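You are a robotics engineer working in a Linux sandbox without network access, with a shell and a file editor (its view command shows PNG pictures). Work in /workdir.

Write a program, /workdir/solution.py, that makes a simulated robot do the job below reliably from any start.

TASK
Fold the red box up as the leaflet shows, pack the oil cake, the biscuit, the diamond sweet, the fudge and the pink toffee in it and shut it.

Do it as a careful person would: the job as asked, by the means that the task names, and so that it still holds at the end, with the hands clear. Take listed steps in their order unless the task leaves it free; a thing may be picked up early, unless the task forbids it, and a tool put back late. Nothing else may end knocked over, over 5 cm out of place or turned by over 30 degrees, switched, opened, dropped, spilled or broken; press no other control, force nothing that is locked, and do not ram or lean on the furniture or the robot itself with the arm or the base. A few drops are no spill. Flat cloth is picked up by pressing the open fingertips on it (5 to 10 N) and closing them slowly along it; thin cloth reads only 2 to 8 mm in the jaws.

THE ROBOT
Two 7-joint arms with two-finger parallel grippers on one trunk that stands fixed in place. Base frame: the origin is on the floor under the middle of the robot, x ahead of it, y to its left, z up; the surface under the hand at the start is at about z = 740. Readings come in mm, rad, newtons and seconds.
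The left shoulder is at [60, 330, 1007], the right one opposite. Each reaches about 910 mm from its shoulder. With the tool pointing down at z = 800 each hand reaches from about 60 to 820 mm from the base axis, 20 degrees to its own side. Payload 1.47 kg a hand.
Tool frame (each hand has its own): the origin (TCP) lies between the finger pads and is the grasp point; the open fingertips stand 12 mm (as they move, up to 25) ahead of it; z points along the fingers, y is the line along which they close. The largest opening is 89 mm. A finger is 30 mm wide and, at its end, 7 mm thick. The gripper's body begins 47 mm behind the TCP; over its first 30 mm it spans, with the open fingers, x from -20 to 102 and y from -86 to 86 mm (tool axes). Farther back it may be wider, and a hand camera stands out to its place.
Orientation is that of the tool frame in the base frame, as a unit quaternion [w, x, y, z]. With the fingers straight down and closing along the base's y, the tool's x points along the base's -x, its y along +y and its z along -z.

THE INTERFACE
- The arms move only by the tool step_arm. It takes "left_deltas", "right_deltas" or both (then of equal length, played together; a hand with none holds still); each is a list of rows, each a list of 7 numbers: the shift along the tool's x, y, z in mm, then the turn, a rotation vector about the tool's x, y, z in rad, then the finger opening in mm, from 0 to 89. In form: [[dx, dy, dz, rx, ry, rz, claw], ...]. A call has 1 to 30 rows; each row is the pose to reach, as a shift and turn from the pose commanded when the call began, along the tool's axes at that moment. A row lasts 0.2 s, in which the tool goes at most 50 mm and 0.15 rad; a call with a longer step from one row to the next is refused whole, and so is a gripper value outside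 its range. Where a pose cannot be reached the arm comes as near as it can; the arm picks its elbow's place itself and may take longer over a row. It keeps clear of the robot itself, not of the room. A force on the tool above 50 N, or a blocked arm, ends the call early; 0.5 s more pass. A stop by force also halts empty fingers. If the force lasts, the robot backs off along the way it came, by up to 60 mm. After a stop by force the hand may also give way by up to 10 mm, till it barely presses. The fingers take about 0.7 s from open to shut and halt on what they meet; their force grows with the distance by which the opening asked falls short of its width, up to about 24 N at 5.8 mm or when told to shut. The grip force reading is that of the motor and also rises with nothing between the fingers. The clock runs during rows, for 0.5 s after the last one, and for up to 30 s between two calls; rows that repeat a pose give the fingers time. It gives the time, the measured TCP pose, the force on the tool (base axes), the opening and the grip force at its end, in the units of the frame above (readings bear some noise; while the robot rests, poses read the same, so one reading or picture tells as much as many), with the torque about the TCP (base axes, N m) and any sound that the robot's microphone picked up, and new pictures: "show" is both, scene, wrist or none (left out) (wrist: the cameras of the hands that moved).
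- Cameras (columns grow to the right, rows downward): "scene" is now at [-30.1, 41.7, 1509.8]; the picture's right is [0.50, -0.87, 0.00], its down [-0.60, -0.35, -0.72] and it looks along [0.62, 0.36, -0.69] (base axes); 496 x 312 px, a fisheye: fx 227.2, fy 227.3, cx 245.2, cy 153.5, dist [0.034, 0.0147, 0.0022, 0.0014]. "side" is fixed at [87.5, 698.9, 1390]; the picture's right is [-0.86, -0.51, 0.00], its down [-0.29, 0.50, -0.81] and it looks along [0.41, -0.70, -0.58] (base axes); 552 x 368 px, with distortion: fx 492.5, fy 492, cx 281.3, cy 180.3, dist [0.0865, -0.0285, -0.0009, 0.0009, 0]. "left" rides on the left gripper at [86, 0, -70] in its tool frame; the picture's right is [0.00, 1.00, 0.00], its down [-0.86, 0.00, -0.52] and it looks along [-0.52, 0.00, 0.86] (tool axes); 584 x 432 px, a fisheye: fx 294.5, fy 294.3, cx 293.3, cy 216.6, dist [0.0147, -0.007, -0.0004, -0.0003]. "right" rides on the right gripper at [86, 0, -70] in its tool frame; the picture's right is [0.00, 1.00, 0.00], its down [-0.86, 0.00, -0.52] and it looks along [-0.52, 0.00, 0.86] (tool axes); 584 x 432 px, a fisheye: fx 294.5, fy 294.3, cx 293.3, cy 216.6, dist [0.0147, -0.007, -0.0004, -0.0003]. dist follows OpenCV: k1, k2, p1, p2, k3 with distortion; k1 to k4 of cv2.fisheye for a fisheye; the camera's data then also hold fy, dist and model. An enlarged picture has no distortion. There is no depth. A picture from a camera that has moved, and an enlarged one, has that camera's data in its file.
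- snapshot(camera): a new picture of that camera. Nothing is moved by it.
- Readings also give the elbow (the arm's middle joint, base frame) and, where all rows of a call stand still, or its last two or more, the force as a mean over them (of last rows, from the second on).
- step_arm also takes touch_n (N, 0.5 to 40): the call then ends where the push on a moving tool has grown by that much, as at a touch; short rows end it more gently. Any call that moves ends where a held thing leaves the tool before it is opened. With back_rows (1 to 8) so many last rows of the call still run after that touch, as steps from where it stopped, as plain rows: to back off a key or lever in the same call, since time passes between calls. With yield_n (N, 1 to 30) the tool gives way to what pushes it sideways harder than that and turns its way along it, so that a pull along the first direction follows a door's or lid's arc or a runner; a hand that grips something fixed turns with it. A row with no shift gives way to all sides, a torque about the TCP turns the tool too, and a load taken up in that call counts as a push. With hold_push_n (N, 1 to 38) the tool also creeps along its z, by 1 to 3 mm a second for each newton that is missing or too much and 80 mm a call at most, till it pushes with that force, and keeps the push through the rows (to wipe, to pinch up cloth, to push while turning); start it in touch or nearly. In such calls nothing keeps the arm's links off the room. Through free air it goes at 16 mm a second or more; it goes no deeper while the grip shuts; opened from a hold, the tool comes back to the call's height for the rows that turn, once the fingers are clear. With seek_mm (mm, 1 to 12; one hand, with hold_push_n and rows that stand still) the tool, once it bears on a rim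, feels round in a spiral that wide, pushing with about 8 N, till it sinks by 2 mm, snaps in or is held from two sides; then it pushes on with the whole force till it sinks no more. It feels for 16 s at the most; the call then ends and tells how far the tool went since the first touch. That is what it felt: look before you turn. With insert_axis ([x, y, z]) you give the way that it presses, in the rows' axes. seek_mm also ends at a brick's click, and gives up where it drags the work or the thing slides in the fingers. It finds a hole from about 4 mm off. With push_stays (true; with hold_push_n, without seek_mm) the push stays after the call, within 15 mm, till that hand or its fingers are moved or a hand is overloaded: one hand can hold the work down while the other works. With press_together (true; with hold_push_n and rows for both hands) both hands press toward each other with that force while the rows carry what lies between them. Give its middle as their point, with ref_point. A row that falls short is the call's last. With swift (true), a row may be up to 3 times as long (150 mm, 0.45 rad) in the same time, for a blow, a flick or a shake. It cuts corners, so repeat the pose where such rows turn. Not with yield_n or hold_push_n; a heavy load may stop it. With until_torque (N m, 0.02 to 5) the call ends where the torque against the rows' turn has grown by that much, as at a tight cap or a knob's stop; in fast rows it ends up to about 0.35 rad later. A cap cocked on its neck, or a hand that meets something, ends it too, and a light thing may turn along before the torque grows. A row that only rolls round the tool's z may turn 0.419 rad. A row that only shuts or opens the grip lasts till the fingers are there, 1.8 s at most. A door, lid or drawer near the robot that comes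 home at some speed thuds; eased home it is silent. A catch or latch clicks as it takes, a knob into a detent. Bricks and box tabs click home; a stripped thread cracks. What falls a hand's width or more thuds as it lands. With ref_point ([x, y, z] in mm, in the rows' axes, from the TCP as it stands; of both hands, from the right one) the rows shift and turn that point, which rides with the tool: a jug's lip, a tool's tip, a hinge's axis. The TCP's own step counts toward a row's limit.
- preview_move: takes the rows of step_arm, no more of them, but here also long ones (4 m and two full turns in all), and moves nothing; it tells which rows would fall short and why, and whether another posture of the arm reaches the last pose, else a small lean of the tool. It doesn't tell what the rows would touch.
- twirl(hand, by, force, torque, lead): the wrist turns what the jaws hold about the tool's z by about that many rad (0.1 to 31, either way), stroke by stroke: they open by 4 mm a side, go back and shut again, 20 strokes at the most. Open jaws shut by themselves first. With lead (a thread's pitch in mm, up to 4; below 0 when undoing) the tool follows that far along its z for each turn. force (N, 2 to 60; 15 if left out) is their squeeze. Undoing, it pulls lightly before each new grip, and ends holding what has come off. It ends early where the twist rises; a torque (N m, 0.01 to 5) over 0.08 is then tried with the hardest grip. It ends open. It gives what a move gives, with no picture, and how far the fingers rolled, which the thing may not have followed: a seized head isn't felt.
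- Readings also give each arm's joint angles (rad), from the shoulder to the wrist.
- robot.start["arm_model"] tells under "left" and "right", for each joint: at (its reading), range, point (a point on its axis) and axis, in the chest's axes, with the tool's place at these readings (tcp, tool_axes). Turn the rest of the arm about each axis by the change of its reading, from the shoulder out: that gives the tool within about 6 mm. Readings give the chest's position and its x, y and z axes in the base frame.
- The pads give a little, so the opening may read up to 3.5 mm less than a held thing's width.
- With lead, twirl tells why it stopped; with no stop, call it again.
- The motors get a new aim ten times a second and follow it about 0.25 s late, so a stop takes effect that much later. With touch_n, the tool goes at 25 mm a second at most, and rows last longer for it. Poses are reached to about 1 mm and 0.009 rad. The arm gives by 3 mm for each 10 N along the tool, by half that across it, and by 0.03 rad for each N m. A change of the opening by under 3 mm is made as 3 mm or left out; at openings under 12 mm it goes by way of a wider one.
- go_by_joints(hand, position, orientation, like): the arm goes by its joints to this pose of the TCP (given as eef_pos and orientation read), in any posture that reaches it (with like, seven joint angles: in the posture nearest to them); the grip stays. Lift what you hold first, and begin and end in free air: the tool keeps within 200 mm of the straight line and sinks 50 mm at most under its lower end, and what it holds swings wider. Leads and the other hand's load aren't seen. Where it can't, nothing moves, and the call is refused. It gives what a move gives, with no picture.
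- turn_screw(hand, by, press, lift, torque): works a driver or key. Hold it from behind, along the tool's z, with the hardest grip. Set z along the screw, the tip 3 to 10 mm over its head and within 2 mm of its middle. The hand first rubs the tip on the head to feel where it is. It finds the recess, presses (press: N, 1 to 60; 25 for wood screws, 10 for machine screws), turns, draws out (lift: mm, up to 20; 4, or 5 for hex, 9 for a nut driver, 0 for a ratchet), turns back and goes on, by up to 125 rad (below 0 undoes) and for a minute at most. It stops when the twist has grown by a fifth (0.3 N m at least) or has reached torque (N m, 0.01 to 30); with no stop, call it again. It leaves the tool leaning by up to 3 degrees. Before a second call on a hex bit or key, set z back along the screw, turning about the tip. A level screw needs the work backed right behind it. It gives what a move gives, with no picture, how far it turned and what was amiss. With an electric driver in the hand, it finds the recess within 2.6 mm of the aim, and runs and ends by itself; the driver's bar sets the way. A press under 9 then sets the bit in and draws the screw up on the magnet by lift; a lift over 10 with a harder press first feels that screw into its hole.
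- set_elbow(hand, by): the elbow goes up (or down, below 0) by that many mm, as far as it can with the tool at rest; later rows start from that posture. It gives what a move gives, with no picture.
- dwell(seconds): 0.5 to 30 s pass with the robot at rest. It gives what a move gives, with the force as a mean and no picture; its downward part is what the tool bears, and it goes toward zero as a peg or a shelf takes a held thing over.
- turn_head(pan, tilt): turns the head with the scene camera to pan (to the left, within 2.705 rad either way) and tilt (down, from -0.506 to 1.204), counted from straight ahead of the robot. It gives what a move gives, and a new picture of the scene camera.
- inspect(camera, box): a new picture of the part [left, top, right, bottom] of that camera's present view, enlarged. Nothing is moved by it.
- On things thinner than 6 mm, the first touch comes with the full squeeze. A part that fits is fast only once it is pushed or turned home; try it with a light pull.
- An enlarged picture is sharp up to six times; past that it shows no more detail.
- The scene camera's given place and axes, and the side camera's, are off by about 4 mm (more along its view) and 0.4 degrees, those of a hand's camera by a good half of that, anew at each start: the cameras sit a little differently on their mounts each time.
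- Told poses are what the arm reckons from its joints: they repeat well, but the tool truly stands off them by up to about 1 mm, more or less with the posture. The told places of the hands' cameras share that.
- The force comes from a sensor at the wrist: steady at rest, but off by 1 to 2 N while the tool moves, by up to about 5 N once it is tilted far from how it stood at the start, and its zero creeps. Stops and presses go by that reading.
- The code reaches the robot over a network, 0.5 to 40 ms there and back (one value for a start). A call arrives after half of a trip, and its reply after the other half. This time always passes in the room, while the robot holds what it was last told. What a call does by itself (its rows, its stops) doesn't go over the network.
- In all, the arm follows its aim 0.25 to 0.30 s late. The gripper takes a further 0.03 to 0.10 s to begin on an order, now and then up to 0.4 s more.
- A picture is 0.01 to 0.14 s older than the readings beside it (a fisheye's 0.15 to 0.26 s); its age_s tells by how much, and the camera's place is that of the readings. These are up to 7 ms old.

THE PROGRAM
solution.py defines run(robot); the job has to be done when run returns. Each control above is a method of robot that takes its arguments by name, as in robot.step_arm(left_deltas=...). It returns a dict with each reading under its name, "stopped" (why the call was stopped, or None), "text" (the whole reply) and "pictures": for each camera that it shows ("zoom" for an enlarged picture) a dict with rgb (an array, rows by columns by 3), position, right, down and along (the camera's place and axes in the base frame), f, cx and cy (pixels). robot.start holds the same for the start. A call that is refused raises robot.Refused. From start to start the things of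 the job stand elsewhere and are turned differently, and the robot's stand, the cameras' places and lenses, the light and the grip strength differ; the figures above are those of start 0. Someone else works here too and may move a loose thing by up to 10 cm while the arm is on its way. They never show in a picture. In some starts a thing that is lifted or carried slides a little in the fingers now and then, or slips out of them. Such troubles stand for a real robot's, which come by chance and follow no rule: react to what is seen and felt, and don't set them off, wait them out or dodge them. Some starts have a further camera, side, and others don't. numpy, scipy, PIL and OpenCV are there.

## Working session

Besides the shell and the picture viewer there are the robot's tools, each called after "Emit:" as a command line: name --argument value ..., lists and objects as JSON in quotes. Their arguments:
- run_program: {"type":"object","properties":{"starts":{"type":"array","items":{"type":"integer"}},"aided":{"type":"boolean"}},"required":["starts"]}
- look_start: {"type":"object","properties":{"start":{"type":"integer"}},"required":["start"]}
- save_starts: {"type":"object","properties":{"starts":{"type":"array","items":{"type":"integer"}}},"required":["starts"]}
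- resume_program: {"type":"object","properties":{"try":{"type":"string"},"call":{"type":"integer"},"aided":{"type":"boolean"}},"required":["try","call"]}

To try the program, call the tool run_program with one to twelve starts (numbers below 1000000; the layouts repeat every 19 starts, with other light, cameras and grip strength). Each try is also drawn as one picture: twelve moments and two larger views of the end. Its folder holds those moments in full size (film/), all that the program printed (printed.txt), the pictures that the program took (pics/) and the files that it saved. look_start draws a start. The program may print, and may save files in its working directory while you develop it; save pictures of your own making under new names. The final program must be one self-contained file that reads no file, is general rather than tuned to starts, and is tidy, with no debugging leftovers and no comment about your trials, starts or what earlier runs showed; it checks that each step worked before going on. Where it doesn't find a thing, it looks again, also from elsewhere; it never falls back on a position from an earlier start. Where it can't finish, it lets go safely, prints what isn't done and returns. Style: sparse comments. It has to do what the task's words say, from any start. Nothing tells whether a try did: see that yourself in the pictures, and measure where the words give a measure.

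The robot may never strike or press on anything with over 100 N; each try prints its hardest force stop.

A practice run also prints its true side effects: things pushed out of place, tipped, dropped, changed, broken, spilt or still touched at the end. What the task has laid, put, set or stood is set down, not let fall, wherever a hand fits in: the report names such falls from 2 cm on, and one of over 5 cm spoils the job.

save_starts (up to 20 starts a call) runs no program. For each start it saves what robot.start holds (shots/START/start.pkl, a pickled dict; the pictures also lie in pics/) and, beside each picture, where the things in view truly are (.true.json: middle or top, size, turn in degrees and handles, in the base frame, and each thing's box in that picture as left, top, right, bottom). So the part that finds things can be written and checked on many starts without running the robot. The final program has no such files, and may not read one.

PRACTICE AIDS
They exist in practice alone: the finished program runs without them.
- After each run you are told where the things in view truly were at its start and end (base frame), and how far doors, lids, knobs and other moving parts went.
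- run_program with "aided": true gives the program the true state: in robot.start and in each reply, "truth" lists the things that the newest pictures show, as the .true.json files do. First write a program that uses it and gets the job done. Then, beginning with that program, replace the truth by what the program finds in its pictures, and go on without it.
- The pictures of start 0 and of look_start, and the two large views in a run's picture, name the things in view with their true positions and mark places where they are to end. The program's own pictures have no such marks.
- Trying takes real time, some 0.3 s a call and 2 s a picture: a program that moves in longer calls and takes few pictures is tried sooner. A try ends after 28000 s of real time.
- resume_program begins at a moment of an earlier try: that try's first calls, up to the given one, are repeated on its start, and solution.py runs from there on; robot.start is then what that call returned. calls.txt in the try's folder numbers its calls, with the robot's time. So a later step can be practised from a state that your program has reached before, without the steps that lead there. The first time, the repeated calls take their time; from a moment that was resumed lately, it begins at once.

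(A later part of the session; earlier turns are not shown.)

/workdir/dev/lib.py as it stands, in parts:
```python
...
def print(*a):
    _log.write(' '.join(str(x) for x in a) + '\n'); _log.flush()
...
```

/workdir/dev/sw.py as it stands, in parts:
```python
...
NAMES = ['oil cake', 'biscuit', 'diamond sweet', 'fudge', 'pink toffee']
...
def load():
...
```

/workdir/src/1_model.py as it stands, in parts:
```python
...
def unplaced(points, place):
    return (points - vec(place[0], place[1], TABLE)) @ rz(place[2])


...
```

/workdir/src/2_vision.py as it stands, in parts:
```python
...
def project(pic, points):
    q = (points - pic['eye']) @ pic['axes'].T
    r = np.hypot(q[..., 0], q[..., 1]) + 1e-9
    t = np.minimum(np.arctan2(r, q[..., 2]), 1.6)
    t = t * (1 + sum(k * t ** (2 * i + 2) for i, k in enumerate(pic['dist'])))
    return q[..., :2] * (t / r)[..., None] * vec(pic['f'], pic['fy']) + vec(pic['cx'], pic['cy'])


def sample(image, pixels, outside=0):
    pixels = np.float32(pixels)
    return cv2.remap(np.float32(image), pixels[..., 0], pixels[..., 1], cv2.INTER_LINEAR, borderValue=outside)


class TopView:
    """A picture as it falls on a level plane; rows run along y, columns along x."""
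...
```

```bash
cd /workdir && cat src/6_job.py; cat dev/t1.py; cat dev/spy.py; cat dev/sw.py; cat dev/state.py; cat L mk.sh
```

```text
# ---------------------------------------------------------------- the job

class Job(Arms):
    def __init__(self, robot):
        super().__init__(robot)
        self.place, self.folds, self.ground = vec(480, -150, 180), {}, None

    def world(self, pose):
        return placed(pose[0], self.place), rz(self.place[2]) @ pose[1], pose[2]

    def do(self, **paths):
        self.play({hand: [self.world(pose) for pose in path] for hand, path in paths.items()})

    def slide(self, route, poses):
        """Moves the box over the table by hands that keep these poses on it."""
        paths = {hand: [] for hand in poses}
        for self.place in [*route, route[-1]]:
            for hand, pose in poses.items():
                paths[hand].append(self.world(pose))
        self.play(paths, 12)

    def feel(self, hand, pose, force):
        return self.touch(hand, self.world(pose), force)

    def tip(self, hand, x=0):
        position, rot = self.pose(hand)
        return unplaced(position + rot @ vec(x, 0, reach(self.aim[hand][2])), self.place)

    def attempt(self, what, step, *args):
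        if not any(step(*args) for _ in range(3)):
            raise Unfinished(f'could not {what}')

    # ------------------------------------------------------------ looking

    def stand_aside(self):
        self.swing('left', (vec(300, 480, 1050), rz(90) @ DOWN, 89))
        self.swing('right', (vec(280, -520, 1050), rz(-90) @ DOWN, 89))

    def find_card(self):
        self.stand_aside()
        for pan, tilt in ((-0.2, 0.95), (-0.7, 0.9), (0.4, 0.9)):
            self.reply = self.robot.turn_head(pan=pan, tilt=tilt)
            pic = self.picture('scene')
            place = match_card(pic, self.folds, self.place)
            if place is not None:
                self.place = place
                self.ground = self.ground or Ground(pic, place)
                return
        raise Unfinished('the red box was not found')

    def calibrate(self, hand):
        """Finds how a hand's camera sits on its mount, from four views of the flat blank."""
        sign, pics = 1 if hand == 'right' else -1, []
        middle = placed(vec(0, 90 * sign, 270), self.place)
        for x, y, azimuth in ((-130, 60, 120), (50, 60, 120), (50, -30, 10), (-20, -130, -100)):
            way = middle + vec(x, sign * y, 0) - SHOULDERS[hand]
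            position = SHOULDERS[hand] + way * min(1, 600 / np.linalg.norm(way))
            position[0] = min(position[0], 540)
            pose = position, rz(sign * azimuth - 180) @ DOWN, 89
            self.play({hand: [pose] * 3})
            pics.append(self.picture(hand))
        place, _, mount, share = fit_card(pics, self.place, self.folds, calibrate=True)
        if share > 0.6:
            self.ground.corner += np.clip(place[:2] - self.place[:2], -10, 10)
            self.place, self.mounts[hand] = place, mount
        else:
            self.find_card()
        return share > 0.6

    def park(self):
        paths = {}
        for hand, y in (('left', -170), ('right', 200)):
            position, rot, opening = self.aim[hand]
            position, rot = unplaced(position, self.place), rz(-self.place[2]) @ rot
            position[2] = max(position[2], 110)
            azimuth = bearing(rot[:, 0]) if hand == 'left' else 90
            paths[hand] = [(position, rot, opening)] + [(vec(0, y, 200), rz(azimuth - 90) @ ACROSS, 89)] * 3
        self.do(**paths)

    def turn_left(self, azimuth):
        """Turns the parked left hand, so that its camera stands at this azimuth of the box frame."""
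        pose = self.world((vec(0, -170, 200), rz(azimuth - 90) @ ACROSS, 89))
        if abs(wrap(bearing(pose[1][:, 0]) - bearing(self.aim['left'][1][:, 0]))) > 30 or self.is_twisted('left'):
            self.swing('left', pose)

    def look(self, options=None, loose=()):
        """Finds the box anew, with the folds named in options at one of the angles given there."""
        for _ in range(2):
            self.park()
            pics = [self.picture('right')]
            folds = guess_folds(pics, self.place, self.folds, options or {})
            place, folds, _, share = fit_card(pics, self.place, folds, loose)
            if share > 0.5:
                self.place, self.folds = place, folds
                return
            self.find_card()
        raise Unfinished('the red box does not look as it should')

    # ------------------------------------------------------------ the tray

    def arrange(self):
        """Strokes the blank along with both hands' fingertips, to where both hands can work on it."""
        press = {'left': tip_at(vec(0, -100, 0), rx(12) @ ACROSS, 0, x=-15), 'right': tip_at(vec(0, 190, 0), ACROSS, 0)}
        spots, goal = np.array([pose[0] for pose in press.values()]), self.ground.best(FOLDING)
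        for _ in range(14):
            now, best = self.ground.cost(FOLDING, np.array([self.place, goal]))
            if now < best + 20:
                return
            start, route = self.place, self.ground.route(self.place, goal)
            travel = [np.linalg.norm(placed(spots, place) - placed(spots, start), axis=1).max() for place in route]
            route = route[:max(2, np.searchsorted(np.maximum.accumulate(travel), 100))]
            self.do(**{hand: [raised(pose, z) for z in (40, 15, 7, 4, 2, 0)] for hand, pose in press.items()})
            self.slide(start + (route - start) * OVERSTROKE, press)
            self.do(**{hand: [raised(pose, z) for z in (5, 30)] for hand, pose in press.items()})
            self.place = start + (route[-1] - start) * 0.9
            self.look()
        raise Unfinished('could not slide the blank into reach')

    @contextmanager
    def holding(self, hand, pose, pushes=(9, 17, 24, 28)):
        """Presses the box's floor down, in stages that each take out the sideways load."""
        if not self.feel(hand, raised(pose, -8), 2):
            raise Unfinished("the box's floor was not felt")
        strain = self.pose(hand)[1][:, 2] * pushes[-1] * 0.8
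        for push in pushes:
            sideways = self.force(hand) * (1, 1, 0)
            strain += sideways
            self.sync(hand)
            position, rot, opening = self.aim[hand]
            self.play({hand: [(position + sideways * t, rot, opening) for t in (0.5, 1, 1, 1, 1)]},
                      hold_push_n=push, push_stays=True)
        try:
            yield
        finally:
            self.sync(hand)
            here = self.aim[hand]
            self.aim[hand] = (here[0] + strain, *here[1:])
            self.play({hand: [(here[0] + strain / 2, *here[1:])] + [raised(here, z) for z in (0, 8, 20, 20)]})
            self.sync(hand)

    def bite(self, hand, azimuth, edge, force):
        """Slides a pad along the table into a flap's edge till it grips; gives the pad's x and z, or None."""
        def pad(x, z):
            return at_wall(azimuth, [finger(x, z, 6, 40, 1)])[0]

        idle, outward = self.force(hand), rz(self.place[2] + azimuth)[:, 0]
        self.feel(hand, pad(edge + 8, -5), 1.5)
        x, z = edge - 4.5, self.tip(hand)[2] - 3.6
        if z > 1.5:
            return None
        self.do(**{hand: [pad(edge + d, z) for d in (6, 3, -0.5, -4.5, -4.5, -4.5)]})
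        for _ in range(3):
            missing = force - (self.force(hand) - idle) @ outward
            if abs(missing) < 1:
                break
            x -= np.clip(missing / 1.4, -3, 5)
            self.do(**{hand: [pad(x, z)] * 3})
        return (x, z) if (self.force(hand) - idle) @ outward > force / 2 else None

    def lift_side(self, hand, azimuth):
        """Opens a side by the friction of a pad on its edge, far enough for a finger to get under it."""
        def pad(x, z):
            return at_wall(azimuth, [finger(81.5 + x, z, 6, 40, 1)])[0]

        def felt():
            return rz(-azimuth) @ self.tip(hand) + vec(20.8 - 81.5, 0, -2)

        def arc(angles):
            self.do(**{hand: [pad(radius * c, z + 1.5 * min(1, s * 10) + (radius + 3) * s)
                              for c, s in zip(*cos_sin([*angles, angles[-1]]))]})

        grip = self.bite(hand, azimuth, 131.5, 12.5)
        if not grip:
            return False
        error = felt()[0] - 49
        self.place[:2] += rz(self.place[2] + azimuth)[:2, 0] * error
        radius, z = grip[0] - error - 81.5, grip[1]
        arc(np.linspace(4, 32, 8))
        arc(np.linspace(32, 84 - bearing(felt()[::2]), 7)[1:])
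        self.do(**{hand: [pad(30, 38.5), pad(38, 39), pad(57, 36)]})
        return True

    def fold_side(self, side):
        worker, helper, azimuth = ('left', 'right', 0) if side > 0 else ('right', 'left', 180)
        name, hold = ('side', side), holder(side, -20 * side, 0, 0)
        start = at_wall(azimuth, [finger(139.5, 5, 6, 40, 1)])[0]
        flat = self.folds.get(name, 0) < 12
        self.turn_left(90 * side)
        self.do(**{helper: [raised(hold, 60), raised(hold, 4)], worker: [raised(start, 90)] + [start] * 2 * flat})
        with self.holding(helper, hold):
            if not flat or self.lift_side(worker, azimuth):
                self.do(**{worker: at_wall(azimuth, crease_path())})
                self.folds.update({name: 88, ('ear', side, 1): -17, ('ear', side, -1): -17})
            self.do(**{worker: [raised(start, 90)]})
        self.look({name: range(0, 101, 10)}, [name])
        return self.folds[name] > 80

    def fold_ear(self, side, end):
        worker, helper = ('right', 'left')[::end]
        name, hold, path = ('ear', side, end), holder(-end, -20 * side, -30 * end, 60), ear_path(side, end)
        self.turn_left(-90 * end)
        self.do(**{helper: [raised(hold, 70), raised(hold, 4)], worker: path[:2]})
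        with self.holding(helper, hold, (9, 17, 24)):
            self.do(**{worker: path[2:]})
        self.folds[name], before = 82, self.place
        self.look({name: (-20, 0, 20, 40)}, [('side', 1), ('side', -1)])
        return self.folds[name] > 60 and (np.abs(self.place - before) < (6, 6, 3)).all()

    def lift_front(self):
        hold, start = holder(1, 0, 35, 50), at_wall(-90, [finger(194, 5, 6, 40, 1)])[0]
        self.turn_left(180)
        self.do(right=[raised(hold, 70), raised(hold, 4)], left=[raised(start, 90), start, start])
        with self.holding('right', hold):
            grip = self.bite('left', -90, 186, 10)
            for path in scoop_path(*grip) if grip else [[raised(start, 90)]]:
                self.do(left=at_wall(-90, path))
        self.folds.update(front=21 * bool(grip), top=5, inner=5)
        self.look({'front': range(0, 41, 10)}, ['front'])
        return self.folds['front'] > 10

    def roll_front(self):
        hold, path = holder(1, 0, 35, 50), at_wall(-90, roll_path())
        self.turn_left(180)
        self.do(right=[raised(hold, 70), raised(hold, 4)], left=[raised(path[0], 80), path[0]])
        with self.holding('right', hold):
            self.do(left=path)
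            home = any(self.pinch_home(out) for out in (4, 6, 8))
            self.do(left=[wall(8, 12)] * 2 + [wall(z, 40, out=-8) for z in (8, 8, 90)])
            home = home and self.lock_tabs()
        if home:
            self.folds.update(dict.fromkeys(['front', 'top', 'inner', ('side', 1), ('side', -1)], 90))
        self.look(None if home else dict.fromkeys(('front', 'top', 'inner'), range(0, 91, 10)))
        return home

    def pinch_home(self, out):
        """Lifts the inner wall a little as the jaws close on it, for its tabs scrape over the floor."""
        self.do(left=[wall(9, 0, out=2)] * 2 + [wall(11, 0, out=out)] * 3 + [wall(8, 0, out=1)] * 2)
        return 7 < self.width('left') < 13

    def lock_tabs(self):
        """Presses the front wall's top down, which snaps the inner wall's tabs into their slots."""
        self.do(left=[wall(90, 0), wall(70, 0), wall(62, 0)])
        if not self.feel('left', wall(45, 0), 3):
            self.do(left=[wall(80, 0)])
            return False
        self.do(left=[wall(z, 0) for z in (50, 46, 42, 38) for _ in range(4)])
        height = self.tip('left')[2]
        self.do(left=[wall(60, 0), wall(80, 0)])
        return 49 < height < 54.5

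    def fold_tray(self):
        self.find_card()
        self.attempt('see the blank clearly', self.calibrate, 'right')
        self.look()
        self.arrange()
        self.attempt('see the blank clearly', self.calibrate, 'left')
        self.look()
        for side in (1, -1):
            self.attempt('fold a side up', self.fold_side, side)
        for end in (1, -1):
            for side in (-1, 1):
                self.attempt('fold an ear in', self.fold_ear, side, end)
        self.attempt('lift the front flap', self.lift_front)
        self.attempt('roll the front wall over', self.roll_front)

    # ------------------------------------------------------------ the lid

    def grip_wall(self):
        self.turn_left(180)
        self.do(left=[wall(80, 40), wall(12, 40), wall(12, 0), wall(12, 0)])
        if 7 < self.width('left') < 13:
            return True
        self.release_wall()
        self.look()
        return False

    def release_wall(self):
        self.do(left=[wall(12, 30)] * 3 + [wall(90, 30)])

    def tip_tray(self, tilts, **others):
        self.do(left=[wall(12, 0, tilt) for tilt in tilts], **others)

    def take_flap(self, name):
        """Grips a wing or the tuck flap and raises the lid by it; a lid that lies low is tipped up first."""
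        back, angle = self.folds.get('back', 0), self.folds.get(name, 0)
        tilt = max(0, 30 - back) * (back < 10)
        opening, back = (60, back) if tilt else (89, max(back + 5, 35))
        start = flap(name, angle, opening, floor=tilt, back=back)
        self.do(right=[raised(withdrawn(start, 100), 60)])
        if tilt:
            self.tip_tray(np.linspace(0, tilt, 8))
        self.do(right=[withdrawn(start, 80), start] + [flap(name, angle, 0, floor=tilt, back=back)] * 2)
        held = 1.5 < self.width('right') < 6
        if not held:
            self.do(right=[start, start, withdrawn(start, 80)])
        if tilt:
            steps = np.linspace(0, 1, 7)
            follow = [flap(name, angle, 0, floor=tilt * (1 - t), back=back + (50 - back) * t) for t in steps]
            self.tip_tray(tilt * (1 - steps), **{'right': follow} if held else {})
        return held

    def fold_wing(self, side):
        name = ('wing', side)
        if not self.take_flap(name):
            return False
        back = 50 if side > 0 else 45
        if self.folds.get('back', 0) < 25:
            self.do(right=[flap(name, 0, 0, back=a) for a in [*range(50, 90, 7), *[90] * 12, *range(85, 50, -7)]])
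            self.folds['back'] = 32
        self.do(right=[flap(name, a, 4, back=back) for a in [0, 0, 0, *np.linspace(0, 90, 12)]])
        self.do(right=[flap(name, a, 0, back=back) for a in [90, 90, *np.linspace(90, 142, 9), *[142] * 40]])
        held = self.width('right') > 1.5
        free = flap(name, 85, 40, back=back)
        self.do(right=[flap(name, a, 4, back=back) for a in np.linspace(142, 85, 7)] + [free, free, withdrawn(free, 90)])
        self.folds[name] = 83 * held
        return held

    def fold_tuck(self):
        if not self.take_flap('tuck'):
            return False
        angles = [*np.linspace(0, 145, 15), *[145] * 40]
        self.do(right=[flap('tuck', a, 0, back=np.interp(a, (0, 60, 145), (35, 32, 6))) for a in angles])
        held = self.width('right') > 1.5
        free = flap('tuck', 85, 50, back=15)
        self.do(right=[flap('tuck', *a[:2], back=a[2]) for a in np.linspace((140, 0, 8), (85, 0, 15), 7)]
                + [free, free, withdrawn(free, 70)])
        self.folds.update(tuck=85 * held, back=13)
        return held

    def raise_lid(self):
        """Tips the tray to get under the lid, and creases the back wall so that the lid stays up."""
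        start = pusher(30, floor=25, back=13)
        self.do(right=[raised(withdrawn(start, 70), 40)])
        self.tip_tray(np.linspace(0, 25, 7), right=[withdrawn(start, 70)])
        self.do(right=[start, pusher(floor=25, back=13)])
        tilts = np.linspace(25, 0, 6)
        self.tip_tray(tilts, right=[pusher(floor=tilt, back=45 - 1.28 * tilt) for tilt in tilts])
        self.do(right=[pusher(back=back, lid=lid) for back, lid in [*np.linspace((45, 0), (90, 15), 10), *[(90, 15)] * 15]])
        self.do(right=[pusher(gap, back=back, lid=lid) for gap, back, lid in np.linspace((0, 90, 15), (15, 40, 5), 7)])
        self.folds.update(back=55, lid=5)

    def fold_lid(self):
        self.attempt('grip the front wall', self.grip_wall)
        self.slide(np.linspace(self.place, self.ground.best(PACKING), 6), {'left': wall(12, 0)})
        self.do(right=[(vec(60, 250, 260), flap(('wing', 1), 0, 60, back=80)[1], 60)])
        for side in (1, -1):
            self.attempt('fold a wing in', self.fold_wing, side)
        self.attempt('fold the tuck flap', self.fold_tuck)
        self.raise_lid()
        self.release_wall()


def run(robot):
    self = Job(robot); self.fold_tray(); self.fold_lid()
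    self.do(left=[(vec(0, -170, 200), rz(90) @ ACROSS, 89)])
    for p, az in (((0, 150, 330), 180), ((0, 20, 300), 180), ((-60, 60, 300), 150), ((0, 100, 330), 90)):
        self.do(right=[raised((unplaced(self.aim['right'][0], self.place) * (1, 1, 0), rz(-self.place[2]) @ self.aim['right'][1], 89), 330)] + [(vec(*p), rz(az - 90) @ ACROSS, 89)] * 3); self.picture('right')
    self.do(right=[(vec(0, 400, 300), rz(90) @ ACROSS, 89)]); self.picture('scene'); self.picture('left')
    for p, az in (((0, -60, 200), 180), ((0, -100, 200), 270), ((0, 0, 200), 270)):
        self.do(left=[(vec(*p), rz(az - 90) @ ACROSS, 89)] * 3); self.picture('left')


# ======== practice harness (not part of the program)
import sys as _sys, pickle as _pk, traceback as _tb, time as _tm
np.set_printoptions(suppress=True, linewidth=200, precision=1)
_log = open('log.txt', 'w')
def note(*a): _log.write(' '.join(str(x) for x in a) + '\n'); _log.flush()
_pics = []
def _short(n): return ''.join(w[0] for w in n.split()[2:]).upper()
class Spy:
    def __init__(s, robot):
        s.robot, s.start, s.n, s.T, s.job, s.last = robot, robot.start, 0, {}, None, {}
        s.Refused = robot.Refused
        for t in robot.start.get('truth') or []: s.T[t['name']] = t
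    def __getattr__(s, name):
        def call(**k):
            s.n += 1; f = _sys._getframe(1); where = []
            while f:
                if f.f_code.co_name not in ('play', 'do', 'call', '<genexpr>', '<listcomp>', 'attempt', '__enter__', '__exit__', 'feel') and 'self' in f.f_locals and isinstance(f.f_locals['self'], Arms):
                    where.append(f.f_code.co_name); s.job = f.f_locals['self']
                f = f.f_back
            try: r = getattr(s.robot, name)(**k)
            except Exception as e: note(f'[{s.n}] REFUSED', name, where, e); raise
            seen = r.get('truth') or []
            for t in seen: s.T[t['name']] = t
            out = f"[{s.n}] {r.get('time', '')} {'<'.join(where[:2])} {name if name != 'step_arm' else ''}"
            if name == 'snapshot':
                _pics.append(dict(n=s.n, cam=k['camera'], where=where, pic=r['pictures'][k['camera']], truth={t['name']: t for t in seen}, all=dict(s.T), place=np.array(s.job.place), folds=dict(s.job.folds), mounts=dict(s.job.mounts)))
            for h in ('left', 'right'):
                if h + '_deltas' in k or k.get('hand') == h:
                    F = np.array(r.get(h + '_mean force', r[h + '_force'])); q = np.degrees(r[h + '_joint angles']).round().astype(int)
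                    out += f" |{h[0]} F={(F @ rz(s.job.place[2])).round(1)} w={r[h + '_gripper_width']}"
                    if r[h + '_grasp_force'] > 1 and r[h + '_gripper_width'] > 12: out += f" gf={r[h + '_grasp_force']}"
                    if h + '_deltas' in k and not r['stopped'] and 'hold_push_n' not in k:
                        p, R, _ = s.job.aim[h]; e = np.array(r[h + '_eef_pos']) - p - R @ k[h + '_deltas'][-1][:3]
                        if np.linalg.norm(e) > 2 + np.linalg.norm(F) * .8: out += f' ERR={e.round(1)}'
                        w_, x_, y_, z_ = r[h + '_orientation']; er = Rotation.from_matrix(Rotation.from_quat([x_, y_, z_, w_]).as_matrix() @ (R @ spin(np.degrees(k[h + '_deltas'][-1][3:6]))).T).as_rotvec() * 1000
                        if np.linalg.norm(er) > 10 and np.linalg.norm(F) < 1.5: out += f' ERRrot={er.round()}'
                    if name != 'step_arm' or abs(q[0]) > 160 or abs(q[2]) > 160 or abs(q[4]) > 100 or abs(q[6]) > 168 or q[3] > 170: out += f' q={q}'
            if r.get('heard'): out += f" HEARD {r['heard']}"
            if r.get('stopped') and 'as much as was asked' not in r['stopped']: out += ' left-tool' if 'left the tool' in r['stopped'] else ' STOP ' + r['stopped'][:160]
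            odd = [l for l in r['text'].split('\n') if l and not re.match(r'(left|right)_|(left|right) joints allow|time|chest|head|stopped|heard|truth|pictures|age', l)]
            if odd and name == 'step_arm': out += ' ODD ' + ' / '.join(odd)[:260]
            for t in seen:
                if 'now' in t and abs(t['now'] - s.last.get(t['name'], 0)) > 2.5: out += f" {_short(t['name'])}={t['now']:.0f}"; s.last[t['name']] = t['now']
                elif 'centre' in t and 'now' not in t and np.linalg.norm(np.subtract(t['centre'], s.last.setdefault(t['name'], t['centre']))) > 6 and t['name'] not in ('cotton wick', 'oil cup'):
                    out += f" <{t['name']} {t['centre']} {t.get('yaw')} {t.get('tilt')}>"; s.last[t['name']] = t['centre']
            note(out)
            return r
        return call
def _watch(cls, name):
    f = getattr(cls, name)
    def g(self, *a, **k):
        r = f(self, *a, **k); r_ = np.round(r, 1) if isinstance(r, tuple) else r; b = self.robot.T.get('red box'); e = ''
        if b and name in ('look', 'calibrate'): e = f"err={np.r_[(self.place[:2] - b['centre'][:2]) @ rz(b['yaw'])[:2, :2], wrap(self.place[2] - b['yaw'])]}"
        note('   ==', name, a if name != 'look' else '', '->', r_, self.place, e, {(n if isinstance(n, str) else n[0] + str(n[1:])).replace(' ', ''): round(float(v)) for n, v in self.folds.items() if name == 'look' and a and n in [*(a[0] or ()), *(a[1] if len(a) > 1 else ())]} or '', _share[-1:] if name in ('look', 'calibrate') else '')
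        return r
    setattr(cls, name, g)
_share = []; _fit = fit_card
def fit_card(*a, **k):
    r = _fit(*a, **k); _share.append(round(float(r[-1]), 2)); return r
for _n in ('look', 'calibrate', 'arrange', 'bite', 'fold_side', 'fold_ear', 'roll_front', 'lock_tabs', 'fold_wing', 'fold_tuck', 'lift_front', 'raise_lid', 'pick', 'put', 'pack', 'shut', 'grip_wall'):
    if hasattr(Job, _n): _watch(Job, _n)
_run = run
def run(robot):
    t0 = _tm.time()
    try: _run(Spy(robot))
    except Exception: note(_tb.format_exc())
    finally:
        note('real', round(_tm.time() - t0))
        if _pics and _pics[0]['truth']: _pk.dump(_pics, open('data.pkl', 'wb'))
"""pictures of sweets with truth"""
import pickle, json, glob, numpy as np, sys, os
src = ''.join(open(f).read() for f in sorted(glob.glob('/workdir/src/[1-6]*.py')))
exec(src)
NAMES = ['oil cake', 'biscuit', 'diamond sweet', 'fudge', 'pink toffee']
def tdict(t):
    t = t if isinstance(t, (list, dict)) else []
    return t if isinstance(t, dict) else {x['name']: x for x in t}
def load():
    out = []
    for f in sorted(glob.glob('/workdir/runs/042_start10*/data.pkl')):
        for i, (tag, pic, truth, poses) in enumerate(pickle.load(open(f, 'rb'))):
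            if i >= 6: out.append((f.split('/')[-2][4:] + ' ' + str(tag), remounted(pic, np.zeros(6)), tdict(truth)))
    for d in sorted(glob.glob('/workdir/shots/*')):
        st = pickle.load(open(d + '/start.pkl', 'rb'))
        for cam in ('left', 'right'):
            t = json.load(open(glob.glob(f'{d}/pics/*{cam}.true.json')[0])); t = t if isinstance(t, list) else t['things']
            t = tdict(t)
            if sum(n in t for n in NAMES) >= 4: out.append((os.path.basename(d) + ' ' + cam, remounted(st['pictures'][cam], np.zeros(6)), t))
    return out
"""python3 dev/state.py RUN CALL -> source of resumed(robot) with the job's state at that call"""
import pickle, sys, numpy as np
d = [e for e in pickle.load(open(f'/workdir/runs/{sys.argv[1]}/data.pkl', 'rb')) if e['n'] <= int(sys.argv[2]) + 1][-1]
print(f'''

def resumed(robot):
    self = Job(robot)
    self.place, self.folds = vec(*{np.round(d['place'], 1).tolist()}), {({k: round(float(v)) for k, v in d['folds'].items()})}
    self.mounts = {{k: np.array(v) for k, v in {({k: np.round(v, 3).tolist() for k, v in d['mounts'].items()})}.items()}}
    for hand in SHOULDERS:
        p, R = self.pose(hand); x, y, z, w = Rotation.from_matrix(R).as_quat().tolist()
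        self.reply = robot.go_by_joints(hand=hand, position=(p + (0, 0, 20)).tolist(), orientation=[w, x, y, z], like=list(self.reply[hand + '_joint angles']))
        self.aim[hand] = (p + (0, 0, 20), R, 89)
    return self
''')
#!/bin/bash
# ./L run pattern : print matching log lines
cut -c1-${W:-200} runs/$1*/log.txt | grep -E "${2:-.}"
#!/bin/bash
cat src/[1-6]*.py "$@" > solution.py; python3 -m py_compile solution.py
```

```bash
cd /workdir && cat > dev/sw1.py <<'EOF'
import sys; sys.path.insert(0,'/workdir/dev')
from sw import *
D = load()
print(len(D))
print([d[0] for d in D if d[0].startswith('start100')])
t = D[0][2]
for k,v in t.items(): print(k, v)
EOF
python3 dev/sw1.py; ls runs | tail -30; cat dev/e2*.py | grep -n "def " | head -50; ls dev
```

```text
134
['start100 board', 'start100 over oil cake', 'start100 carry oil cake', 'start100 put oil cake', 'start100 over biscuit', 'start100 carry biscuit', 'start100 put biscuit', 'start100 over diamond sweet', 'start100 carry diamond sweet', 'start100 put diamond sweet', 'start100 over fudge', 'start100 carry fudge', 'start100 put fudge', 'start100 over pink toffee', 'start100 carry pink toffee', 'start100 put pink toffee']
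red box {'name': 'red box', 'centre': [357.0, -36.0, 741.0], 'size': [163.0, 163.0, 3.0], 'yaw': -169.0, 'tilt': 0, 'foot_top_z': [740.0, 743.0]}
oil cake {'name': 'oil cake', 'centre': [502.0, 185.0, 762.0], 'size': [47.0, 47.0, 29.0], 'yaw': -90.0, 'tilt': 0, 'foot_top_z': [748.0, 777.0]}
red box inside {'name': 'red box inside', 'top': [357.0, -38.0, 743.0], 'size': [136.0, 126.0], 'yaw': -169.0}
biscuit {'name': 'biscuit', 'centre': [542.0, 257.0, 756.0], 'size': [49.0, 49.0, 16.0], 'yaw': -90.0, 'tilt': 0, 'foot_top_z': [748.0, 764.0]}
diamond sweet {'name': 'diamond sweet', 'centre': [584.0, 186.0, 756.0], 'size': [58.0, 38.0, 17.0], 'yaw': -82.0, 'tilt': 0, 'foot_top_z': [748.0, 765.0]}
fudge {'name': 'fudge', 'centre': [624.0, 258.0, 758.0], 'size': [44.0, 30.0, 20.0], 'yaw': -6.0, 'tilt': 0, 'foot_top_z': [748.0, 768.0]}
pink toffee {'name': 'pink toffee', 'centre': [666.0, 187.0, 757.0], 'size': [34.0, 34.0, 18.0], 'yaw': -97.0, 'tilt': 0, 'foot_top_z': [748.0, 766.0]}
red box left side {'name': 'red box left side', 'centre': [461.0, -16.0, 741.0], 'moves': 'turns', 'axis': [0.19, -0.98, 0.0], 'pivot': [437.0, -21.0, 741.0], 'now': -0.0, 'shut_open': [90.0, 0.0]}
red box left back ear {'name': 'red box left back ear', 'centre': [481.0, -120.0, 741.0], 'handles': [[476.0, -143.0, 741.0]], 'moves': 'turns', 'axis': [-0.98, -0.19, 0.0], 'pivot': [477.0, -93.0, 741.0], 'now': 0.0, 'shut_open': [90.0, 0.0]}
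red box back wall {'name': 'red box back wall', 'centre': [377.0, -141.0, 741.0], 'moves': 'turns', 'axis': [-0.98, -0.19, 0.0], 'pivot': [372.0, -116.0, 741.0], 'now': -0.0, 'shut_open': [90.0, 0.0]}
red box left front ear {'name': 'red box left front ear', 'centre': [441.0, 90.0, 741.0], 'handles': [[427.0, 110.0, 741.0]], 'moves': 'turns', 'axis': [0.98, 0.19, 0.0], 'pivot': [447.0, 61.0, 741.0], 'now': -0.0, 'shut_open': [90.0, 0.0]}
red box front wall {'name': 'red box front wall', 'centre': [337.0, 69.0, 741.0], 'moves': 'turns', 'axis': [0.98, 0.19, 0.0], 'pivot': [341.0, 44.0, 741.0], 'now': -0.0, 'shut_open': [90.0, 0.0]}
red box left lid wing {'name': 'red box left lid wing', 'centre': [491.0, -225.0, 741.0], 'handles': [[508.0, -234.0, 741.0]], 'moves': 'turns', 'axis': [0.19, -0.98, 0.0], 'pivot': [472.0, -226.0, 741.0], 'now': 0.0, 'shut_open': [90.0, 0.0]}
red box wall top {'name': 'red box wall top', 'centre': [331.0, 97.0, 741.0], 'moves': 'turns', 'axis': [0.98, 0.19, 0.0], 'pivot': [332.0, 93.0, 741.0], 'now': -0.0, 'shut_open': [90.0, 0.0]}
red box lid {'name': 'red box lid', 'centre': [396.0, -241.0, 741.0], 'moves': 'turns', 'axis': [-0.98, -0.19, 0.0], 'pivot': [382.0, -165.0, 741.0], 'now': 0.0, 'shut_open': [90.0, 0.0]}
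red box right side {'name': 'red box right side', 'centre': [252.0, -56.0, 741.0], 'moves': 'turns', 'axis': [-0.19, 0.98, 0.0], 'pivot': [277.0, -51.0, 741.0], 'now': -0.0, 'shut_open': [90.0, 0.0]}
red box right back ear {'name': 'red box right back ear', 'centre': [272.0, -160.0, 741.0], 'handles': [[280.0, -181.0, 741.0]], 'moves': 'turns', 'axis': [-0.98, -0.19, 0.0], 'pivot': [266.0, -133.0, 741.0], 'now': 0.0, 'shut_open': [90.0, 0.0]}
red box right lid wing {'name': 'red box right lid wing', 'centre': [302.0, -262.0, 741.0], 'handles': [[290.0, -276.0, 741.0]], 'moves': 'turns', 'axis': [-0.19, 0.98, 0.0], 'pivot': [320.0, -255.0, 741.0], 'now': 0.0, 'shut_open': [90.0, 0.0]}
red box right front ear {'name': 'red box right front ear', 'centre': [232.0, 49.0, 741.0], 'handles': [[232.0, 73.0, 741.0]], 'moves': 'turns', 'axis': [0.98, 0.19, 0.0], 'pivot': [237.0, 21.0, 741.0], 'now': -0.0, 'shut_open': [90.0, 0.0]}
red box lid flap {'name': 'red box lid flap', 'centre': [414.0, -336.0, 741.0], 'handles': [[417.0, -349.0, 741.0]], 'moves': 'turns', 'axis': [-0.98, -0.19, 0.0], 'pivot': [410.0, -315.0, 741.0], 'now': 0.0, 'shut_open': [90.0, 0.0]}
yellow t-shirt {'name': 'yellow t-shirt', 'centre': [452.0, -590.0, 762.0], 'corners': [[342.0, -608.0, 755.0], [456.0, -685.0, 756.0], [558.0, -559.0, 750.0], [397.0, -473.0, 745.0]], 'top_z': 805.0, 'own_corners': [[402.0, -613.0, 743.0], [456.0, -584.0, 742.0], [485.0, -652.0, 741.0], [408.0, -475.0, 741.0]], 'lies_open': 0.22, 'neck': [497.0, -555.0, 742.0]}
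cotton wick {'name': 'cotton wick', 'centre': [395.0, 352.0, 757.0], 'size': [18.0, 18.0, 34.0], 'yaw': 90.0, 'tilt': 0, 'foot_top_z': [740.0, 774.0]}
leaf-lined board {'name': 'leaf-lined board', 'centre': [583.0, 222.0, 744.0], 'size': [150.0, 240.0, 8.0], 'yaw': -90.0, 'tilt': 0, 'foot_top_z': [740.0, 748.0]}
oil cup {'name': 'oil cup', 'centre': [496.0, 424.0, 751.0], 'size': [44.0, 44.0, 22.0], 'yaw': 90.0, 'tilt': 0, 'foot_top_z': [740.0, 762.0]}
042_start101
042_start102
042_start103
042_start104
042_start105
043_start14
043_start17
044_start0
044_start1
044_start17
044_start7
045_start0
045_start1
045_start17
045_start7
046_start7
047_start1
048_start1
049_start1
050_start1
050_start11
050_start16
050_start4
051_start1
051_start17
052_start1
053_start17
053_start7
054_start7
055_start7
1:def run(robot):
36:def run(robot):
54:def run(robot):
56:    def see(): b.call('snapshot', camera='side'); b.angles()
62:    def down(l):
71:def run(robot):
84:def run(robot):
86:    def shot(cam, tag):
e1.py
e10.py
e11.py
e12.py
e13.py
e14.py
e15.py
e16.py
e17.py
e18.py
e19.py
e2.py
e20.py
e21.py
e22.py
e23.py
e3.py
e4.py
e5.py
e6.py
e7.py
e8.py
e8b.py
e9.py
job.py
lib.py
mock.py
moves.py
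off.py
spy.py
st.py
state.py
sw.py
sw1.py
t1.py
t2.py
t3.py
```

View /workdir/start0/pics/000_side.png

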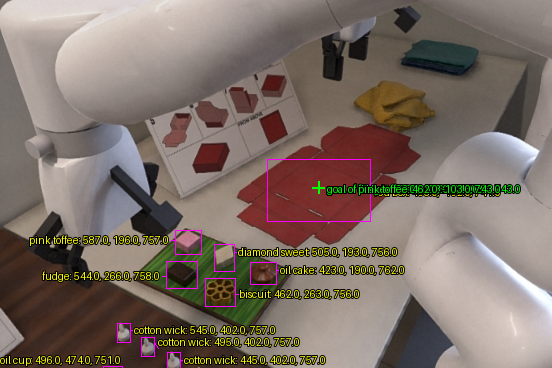

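```bash
cd /workdir && sed -n 80,140p dev/e23.py; cat > dev/sw1.py <<'EOF'
import sys; sys.path.insert(0,'/workdir/dev')
from sw import *
D = load()
sel = [d for d in D if d[0] in ('start100 board','start100 over oil cake','start100 carry oil cake','start100 put pink toffee','start103 board','start103 over diamond sweet')]
ims = [np.uint8(d[1]['rgb']) for d in sel]
cv2.imwrite('v/a.png', np.vstack([np.hstack(ims[:3]), np.hstack(ims[3:6])])[..., ::-1])
EOF
python3 dev/sw1.py
```

```text
(no output)
```

View /workdir/v/a.png

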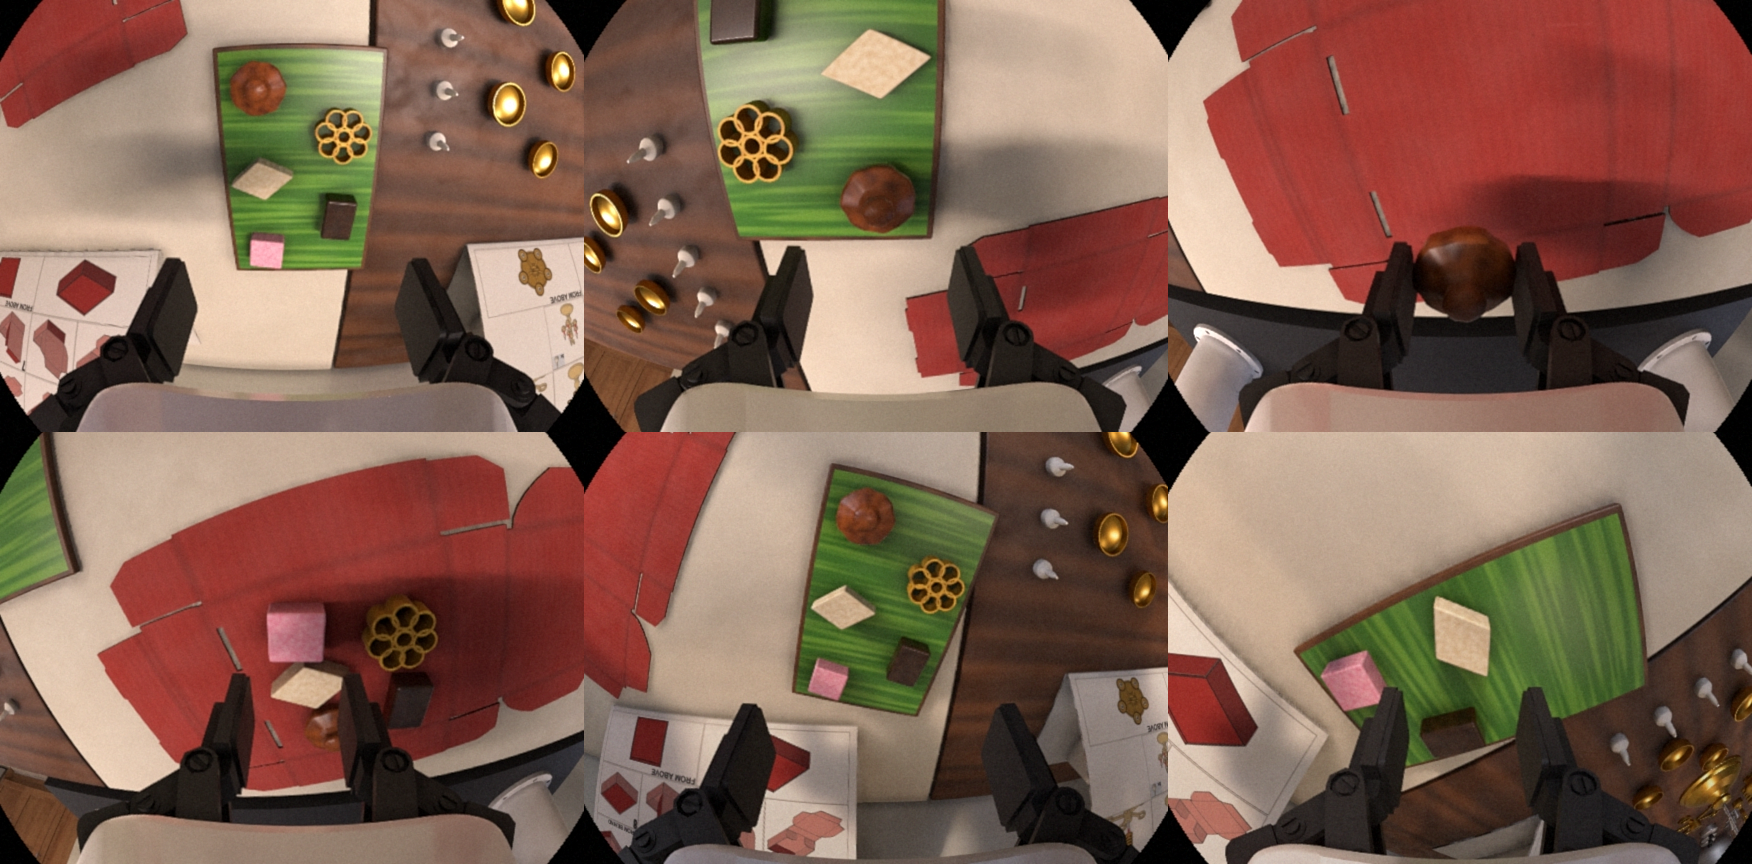

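```bash
cd /workdir && cat > dev/sw2.py <<'EOF'
import sys; sys.path.insert(0,'/workdir/dev')
from sw import *
import matplotlib; matplotlib.use('Agg')
EOF
python3 dev/sw2.py 2>&1 | tail -1
cat > dev/sw2.py <<'EOF'
import sys; sys.path.insert(0,'/workdir/dev')
from sw import *
np.set_printoptions(suppress=True, linewidth=200, precision=2)
D = load()
S = {n: [] for n in NAMES + ['board', 'table']}
for tag, pic, T in D:
    if not ('board' in tag or 'left' in tag or 'right' in tag): continue
    if 'leaf-lined board' not in T: continue
    b = T['leaf-lined board']
    v = TopView(pic, b['centre'][:2], 250, 2, 8)
    rgb = v.rgb; ok = rgb.max(2) > 8
    green = (rgb[..., 1] > 1.1 * rgb[..., 0]) & (rgb[..., 1] > 1.3 * rgb[..., 2]) & ok
    G = np.median(rgb[green], 0)
    row = f'{tag:16} G={G.round()}'
    for n in NAMES:
        if n not in T: continue
        t = T[n]; r = min(t['size'][:2]) * (0.4 if n != 'diamond sweet' else 0.3)
        pts = np.array([(x, y, 0) for x in np.linspace(-r, r, 9) for y in np.linspace(-r, r, 9) if x * x + y * y <= r * r]) + (*t['centre'][:2], t['foot_top_z'][1] - (8 if n == 'oil cake' else 0))
        c = sample(pic['rgb'], project(pic, pts)[None])[0]
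        m = c.mean(0)
        row += f' {n[:4]}={m.round()}'
        S[n].append(np.r_[np.log(m[0] / m[1]), np.log(m[2] / m[1]), np.log(m[1] / G[1]), np.log(m[0] / m[1]) - np.log(G[0] / G[1]), np.log(m[2] / m[1]) - np.log(G[2] / G[1])])
    print(row)
for n, s in S.items():
    if s: print(n, np.median(s, 0), np.percentile(s, 5, 0), np.percentile(s, 95, 0))
EOF
python3 dev/sw2.py; grep -h "<" runs/042_start10*/printed.txt | head; grep -il "moved" runs/042*/*.txt
```

```text
ModuleNotFoundError: No module named 'matplotlib'
start100 board   G=[ 94. 130.  57.] oil =[127.  65.  38.] bisc=[140. 108.  56.] diam=[192. 162. 131.] fudg=[74. 53. 43.] pink=[254. 177. 190.]
start101 board   G=[54. 81. 35.] oil =[86. 50. 35.] bisc=[86. 65. 27.] diam=[155. 140. 125.] fudg=[42. 30. 25.] pink=[162. 107. 122.]
start102 board   G=[ 91. 128.  46.] oil =[153.  87.  41.] bisc=[153. 107.  29.] diam=[255. 238. 186.] fudg=[62. 41. 28.] pink=[254. 189. 191.]
start103 board   G=[70. 98. 40.] oil =[109.  58.  37.] bisc=[108.  75.  27.] diam=[199. 169. 136.] fudg=[57. 40. 32.] pink=[203. 127. 134.]
start104 board   G=[103. 148.  67.] oil =[153.  89.  61.] bisc=[133. 104.  47.] diam=[240. 217. 184.] fudg=[78. 59. 49.] pink=[254. 196. 215.]
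start105 board   G=[75. 96. 33.] oil =[128.  67.  32.] bisc=[110.  65.  14.] diam=[222. 173. 122.] fudg=[47. 30. 19.] pink=[241. 143. 142.]
11 left          G=[65. 90. 33.] oil =[125.  68.  34.] bisc=[124.  78.  21.] diam=[178. 142. 113.] fudg=[38. 22. 14.] pink=[203. 121. 130.]
11 right         G=[ 83. 109.  53.] oil =[110.  69.  43.] bisc=[121.  89.  33.] diam=[176. 155. 128.] fudg=[57. 45. 37.] pink=[201. 132. 146.]
15 left          G=[54. 79. 31.] oil =[89. 47. 30.] bisc=[88. 63. 22.] diam=[160. 137. 112.] fudg=[41. 28. 22.] pink=[164. 100. 108.]
15 right         G=[ 84. 110.  51.] oil =[105.  76.  45.] bisc=[124.  90.  37.] diam=[200. 173. 136.] fudg=[67. 58. 40.] pink=[201. 132. 133.]
16 left          G=[ 79. 112.  46.] oil =[143. 100.  72.] bisc=[126.  89.  27.] diam=[225. 195. 154.] fudg=[59. 44. 36.] pink=[240. 160. 169.]
16 right         G=[ 83. 111.  47.] oil =[116.  66.  42.] bisc=[123.  84.  27.] diam=[227. 191. 150.] fudg=[67. 52. 39.] pink=[241. 155. 162.]
17 left          G=[ 79. 110.  40.] oil =[105.  59.  36.] bisc=[95. 64. 20.] diam=[232. 192. 148.] fudg=[70. 49. 37.] pink=[254. 164. 166.]
17 right         G=[109. 132.  67.] oil =[100.  59.  35.] bisc=[111.  78.  32.] diam=[236. 200. 154.] fudg=[81. 62. 49.] pink=[252. 167. 168.]
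18 left          G=[ 73. 103.  42.] oil =[112.  67.  43.] bisc=[110.  83.  35.] diam=[171. 152. 125.] fudg=[58. 42. 33.] pink=[222. 143. 150.]
18 right         G=[ 92. 115.  61.] oil =[55. 34. 22.] bisc=[5. 4. 1.] diam=[169. 148. 122.] fudg=[67. 50. 39.] pink=[233. 149. 158.]
9 left           G=[ 91. 127.  47.] oil =[141.  88.  48.] bisc=[139.  98.  32.] diam=[249. 217. 168.] fudg=[68. 46. 33.] pink=[240. 156. 155.]
9 right          G=[100. 127.  53.] oil =[131.  80.  45.] bisc=[140.  97.  34.] diam=[240. 207. 159.] fudg=[70. 52. 35.] pink=[238. 154. 152.]
oil cake [ 0.55 -0.47 -0.48  0.88  0.36] [ 0.35 -0.74 -0.87  0.68  0.2 ] [ 0.66 -0.34 -0.25  1.    0.52]
biscuit [ 0.35 -1.04 -0.25  0.67 -0.18] [ 0.26 -1.33 -0.98  0.58 -0.31] [ 0.48 -0.78 -0.18  0.77  0.05]
diamond sweet [ 0.15 -0.23  0.51  0.47  0.67] [ 0.1  -0.28  0.25  0.36  0.44] [ 0.23 -0.16  0.59  0.54  0.78]
fudge [ 0.33 -0.24 -0.91  0.67  0.62] [ 0.23 -0.42 -1.21  0.47  0.41] [ 0.49 -0.18 -0.74  0.78  0.71]
pink toffee [0.43 0.05 0.28 0.74 0.95] [ 0.29 -0.01  0.19  0.62  0.69] [0.52 0.1  0.4  0.84 1.07]
runs/042_start100/log.txt
runs/042_start101/log.txt
runs/042_start102/log.txt
runs/042_start103/log.txt
runs/042_start104/log.txt
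runs/042_start105/log.txt
```

```bash
cd /workdir && grep -ih "moved" runs/042*/log.txt | cut -c1-220 | head -40; ls runs/042_start100; cat > dev/sw3.py <<'EOF'
import sys; sys.path.insert(0,'/workdir/dev')
from sw import *
np.set_printoptions(suppress=True, linewidth=200, precision=0)
D = load()
last = {}
for tag, pic, T in D:
    if not tag.startswith('start'): continue
    s = tag.split()[0]
    if 'leaf-lined board' in T: last[s, 'b'] = T['leaf-lined board']
    b = last[s, 'b']
    for n in NAMES:
        if n in T:
            c = np.array(T[n]['centre'])
            if (s, n) in last and np.linalg.norm(c - last[s, n]) > 4 and not tag.endswith(n) or ((s, n) in last and np.linalg.norm(c - last[s, n]) > 4 and 'over' in tag):
                print(tag, n, last[s, n], c, 'on board', unplaced(last[s,n], (*b['centre'][:2], b['yaw'])), unplaced(c, (*b['centre'][:2], b['yaw'])), T[n]['yaw'], T[n]['tilt'])
            last[s, n] = c
EOF
python3 dev/sw3.py; sed -n 1,200p dev/e22.py | tail -60
```

```text
  moved carry oil cake oil cake [502. 185. 762.] [312. -26. 822.] -89.0 0
  moved over biscuit oil cake [312. -25. 828.] [311. -21. 757.] -89.0 0
  moved carry biscuit biscuit [542. 257. 756.] [390. -69. 816.] -90.0 0
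  moved carry diamond sweet diamond sweet [584. 186. 756.] [360.  -6. 817.] -83.0 0
  moved carry fudge fudge [624. 258. 758.] [330. -78. 817.] -6.0 0
  moved carry pink toffee pink toffee [666. 187. 757.] [400.  -1. 818.] -97.0 0
  moved carry oil cake oil cake [393. 113. 762.] [ 418. -120.  823.] -87.0 0
  moved carry biscuit biscuit [430. 187. 756.] [ 504. -120.  816.] -87.0 0
  moved carry diamond sweet diamond sweet [475. 118. 756.] [457. -94. 816.] -79.0 0
  moved carry fudge fudge [512. 192. 758.] [ 450. -121.  817.] -3.0 0
  moved carry pink toffee pink toffee [557. 123. 757.] [496. -79. 817.] -94.0 0
  moved carry oil cake oil cake [599. 124. 762.] [ 475. -120.  822.] 109.0 0
  moved carry biscuit biscuit [584.  43. 756.] [ 534. -120.  817.] 109.0 1
  moved carry diamond sweet diamond sweet [521.  97. 756.] [ 525. -120.  816.] 117.0 0
  moved carry fudge fudge [506.  16. 758.] [ 477. -120.  818.] -167.0 0
  moved carry pink toffee pink toffee [444.  70. 757.] [ 567. -121.  817.] 102.0 0
  moved carry oil cake oil cake [556.  83. 762.] [ 439. -120.  823.] -105.0 0
  moved carry biscuit biscuit [614. 143. 756.] [ 523. -120.  816.] -109.0 0
  moved carry diamond sweet diamond sweet [636.  63. 756.] [ 457. -121.  817.] -96.0 0
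  moved put diamond sweet oil cake [ 439. -120.  758.] [ 437. -119.  752.] -104.0 0
  moved carry fudge fudge [693. 123. 758.] [ 489. -120.  815.] -20.0 0
  moved put fudge oil cake [ 437. -119.  752.] [ 428. -116.  752.] -101.0 0
  moved put fudge diamond sweet [ 461. -115.  759.] [ 451. -107.  759.] -88.0 34
  moved carry pink toffee pink toffee [715.  43. 757.] [ 484. -120.  817.] -111.0 0
  moved put pink toffee biscuit [ 524. -120.  751.] [ 531. -124.  751.] -113.0 0
  moved put pink toffee diamond sweet [ 451. -107.  759.] [ 449. -102.  759.] -96.0 33
  moved carry oil cake oil cake [445.  86. 762.] [ 386. -120.  821.] -101.0 0
  moved carry biscuit biscuit [499. 149. 756.] [ 463. -105.  816.] -101.0 0
  moved carry diamond sweet diamond sweet [525.  71. 756.] [481. 152. 756.] -96.0 0
  moved carry fudge fudge [579. 134. 758.] [ 442. -121.  819.] -17.0 0
  moved carry pink toffee pink toffee [606.  55. 757.] [409. -62. 817.] -108.0 0
  moved carry oil cake oil cake [757. 173. 762.] [ 412. -100.  823.] 92.0 0
  moved carry biscuit biscuit [718. 100. 756.] [498. -76. 816.] 92.0 0
  moved carry diamond sweet diamond sweet [675. 171. 756.] [431. -53. 812.] 100.0 1
  moved carry fudge fudge [636.  98. 758.] [ 462. -119.  819.] 176.0 0
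  moved carry pink toffee pink toffee [593. 168. 757.] [456. -21. 817.] 85.0 0
calls.txt
data.pkl
film
film.png
log.txt
pics
printed.txt
solution.py
start100 over biscuit oil cake [312. -25. 828.] [311. -21. 757.] on board [ 247. -271.   88.] [ 243. -272.   17.] -89.0 0
start103 put diamond sweet oil cake [ 439. -120.  758.] [ 437. -119.  752.] on board [ 261. -147.   18.] [ 261. -149.   12.] -104.0 0
start103 put fudge oil cake [ 437. -119.  752.] [ 428. -116.  752.] on board [ 261. -149.   12.] [ 260. -159.   12.] -101.0 0
start103 put fudge diamond sweet [ 461. -115.  759.] [ 451. -107.  759.] on board [ 251. -127.   19.] [ 246. -139.   19.] -88.0 34
start103 put pink toffee biscuit [ 524. -120.  751.] [ 531. -124.  751.] on board [241. -65.  11.] [243. -57.  11.] -113.0 0
start103 put pink toffee diamond sweet [ 451. -107.  759.] [ 449. -102.  759.] on board [ 246. -139.   19.] [ 241. -142.   19.] -96.0 33
SW = {'oil cake': (47, 0), 'biscuit': (49, 0), 'diamond sweet': (31.8, 56.8), 'fudge': (30, 90), 'pink toffee': (34, 0)}
def run(robot):
    b = Job(robot); b.call('snapshot', camera='scene')
    for n, (w, a) in SW.items():
        t = b.T[n]; az = (t['yaw'] + a - 90 + 90) % 180 - 90; R = rz(az) @ D
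        p = V(*t['centre'][:2], 750.5 + reach(w)); g = w + 16
        b.go('left', p + V(0, 0, 70), R, g); b.go('left', p, R, g, hold=1)
        b.call('snapshot', camera='left'); print(n, b.T[n]['centre'], b.T[n]['size'], b.F('left'))
        for d in (8, 3, 8, 2, 8, 1, 8, 0, 8, -1, 8, -2, 8):
            b.go('left', g=w + d, hold=2)
            if d != 8 or n == 'oil cake': print('  ', d, round(b.r['left_gripper_width'] - w, 1), b.r['left_grasp_force'], b.F('left').round(1), b.r.get('heard', ''))
        b.go('left', p + V(0, 0, 70), R, g); b.call('snapshot', camera='left'); print(n, b.T[n]['centre'], b.T[n]['size'])
    print(b.r['text']); print(list(b.r))
```

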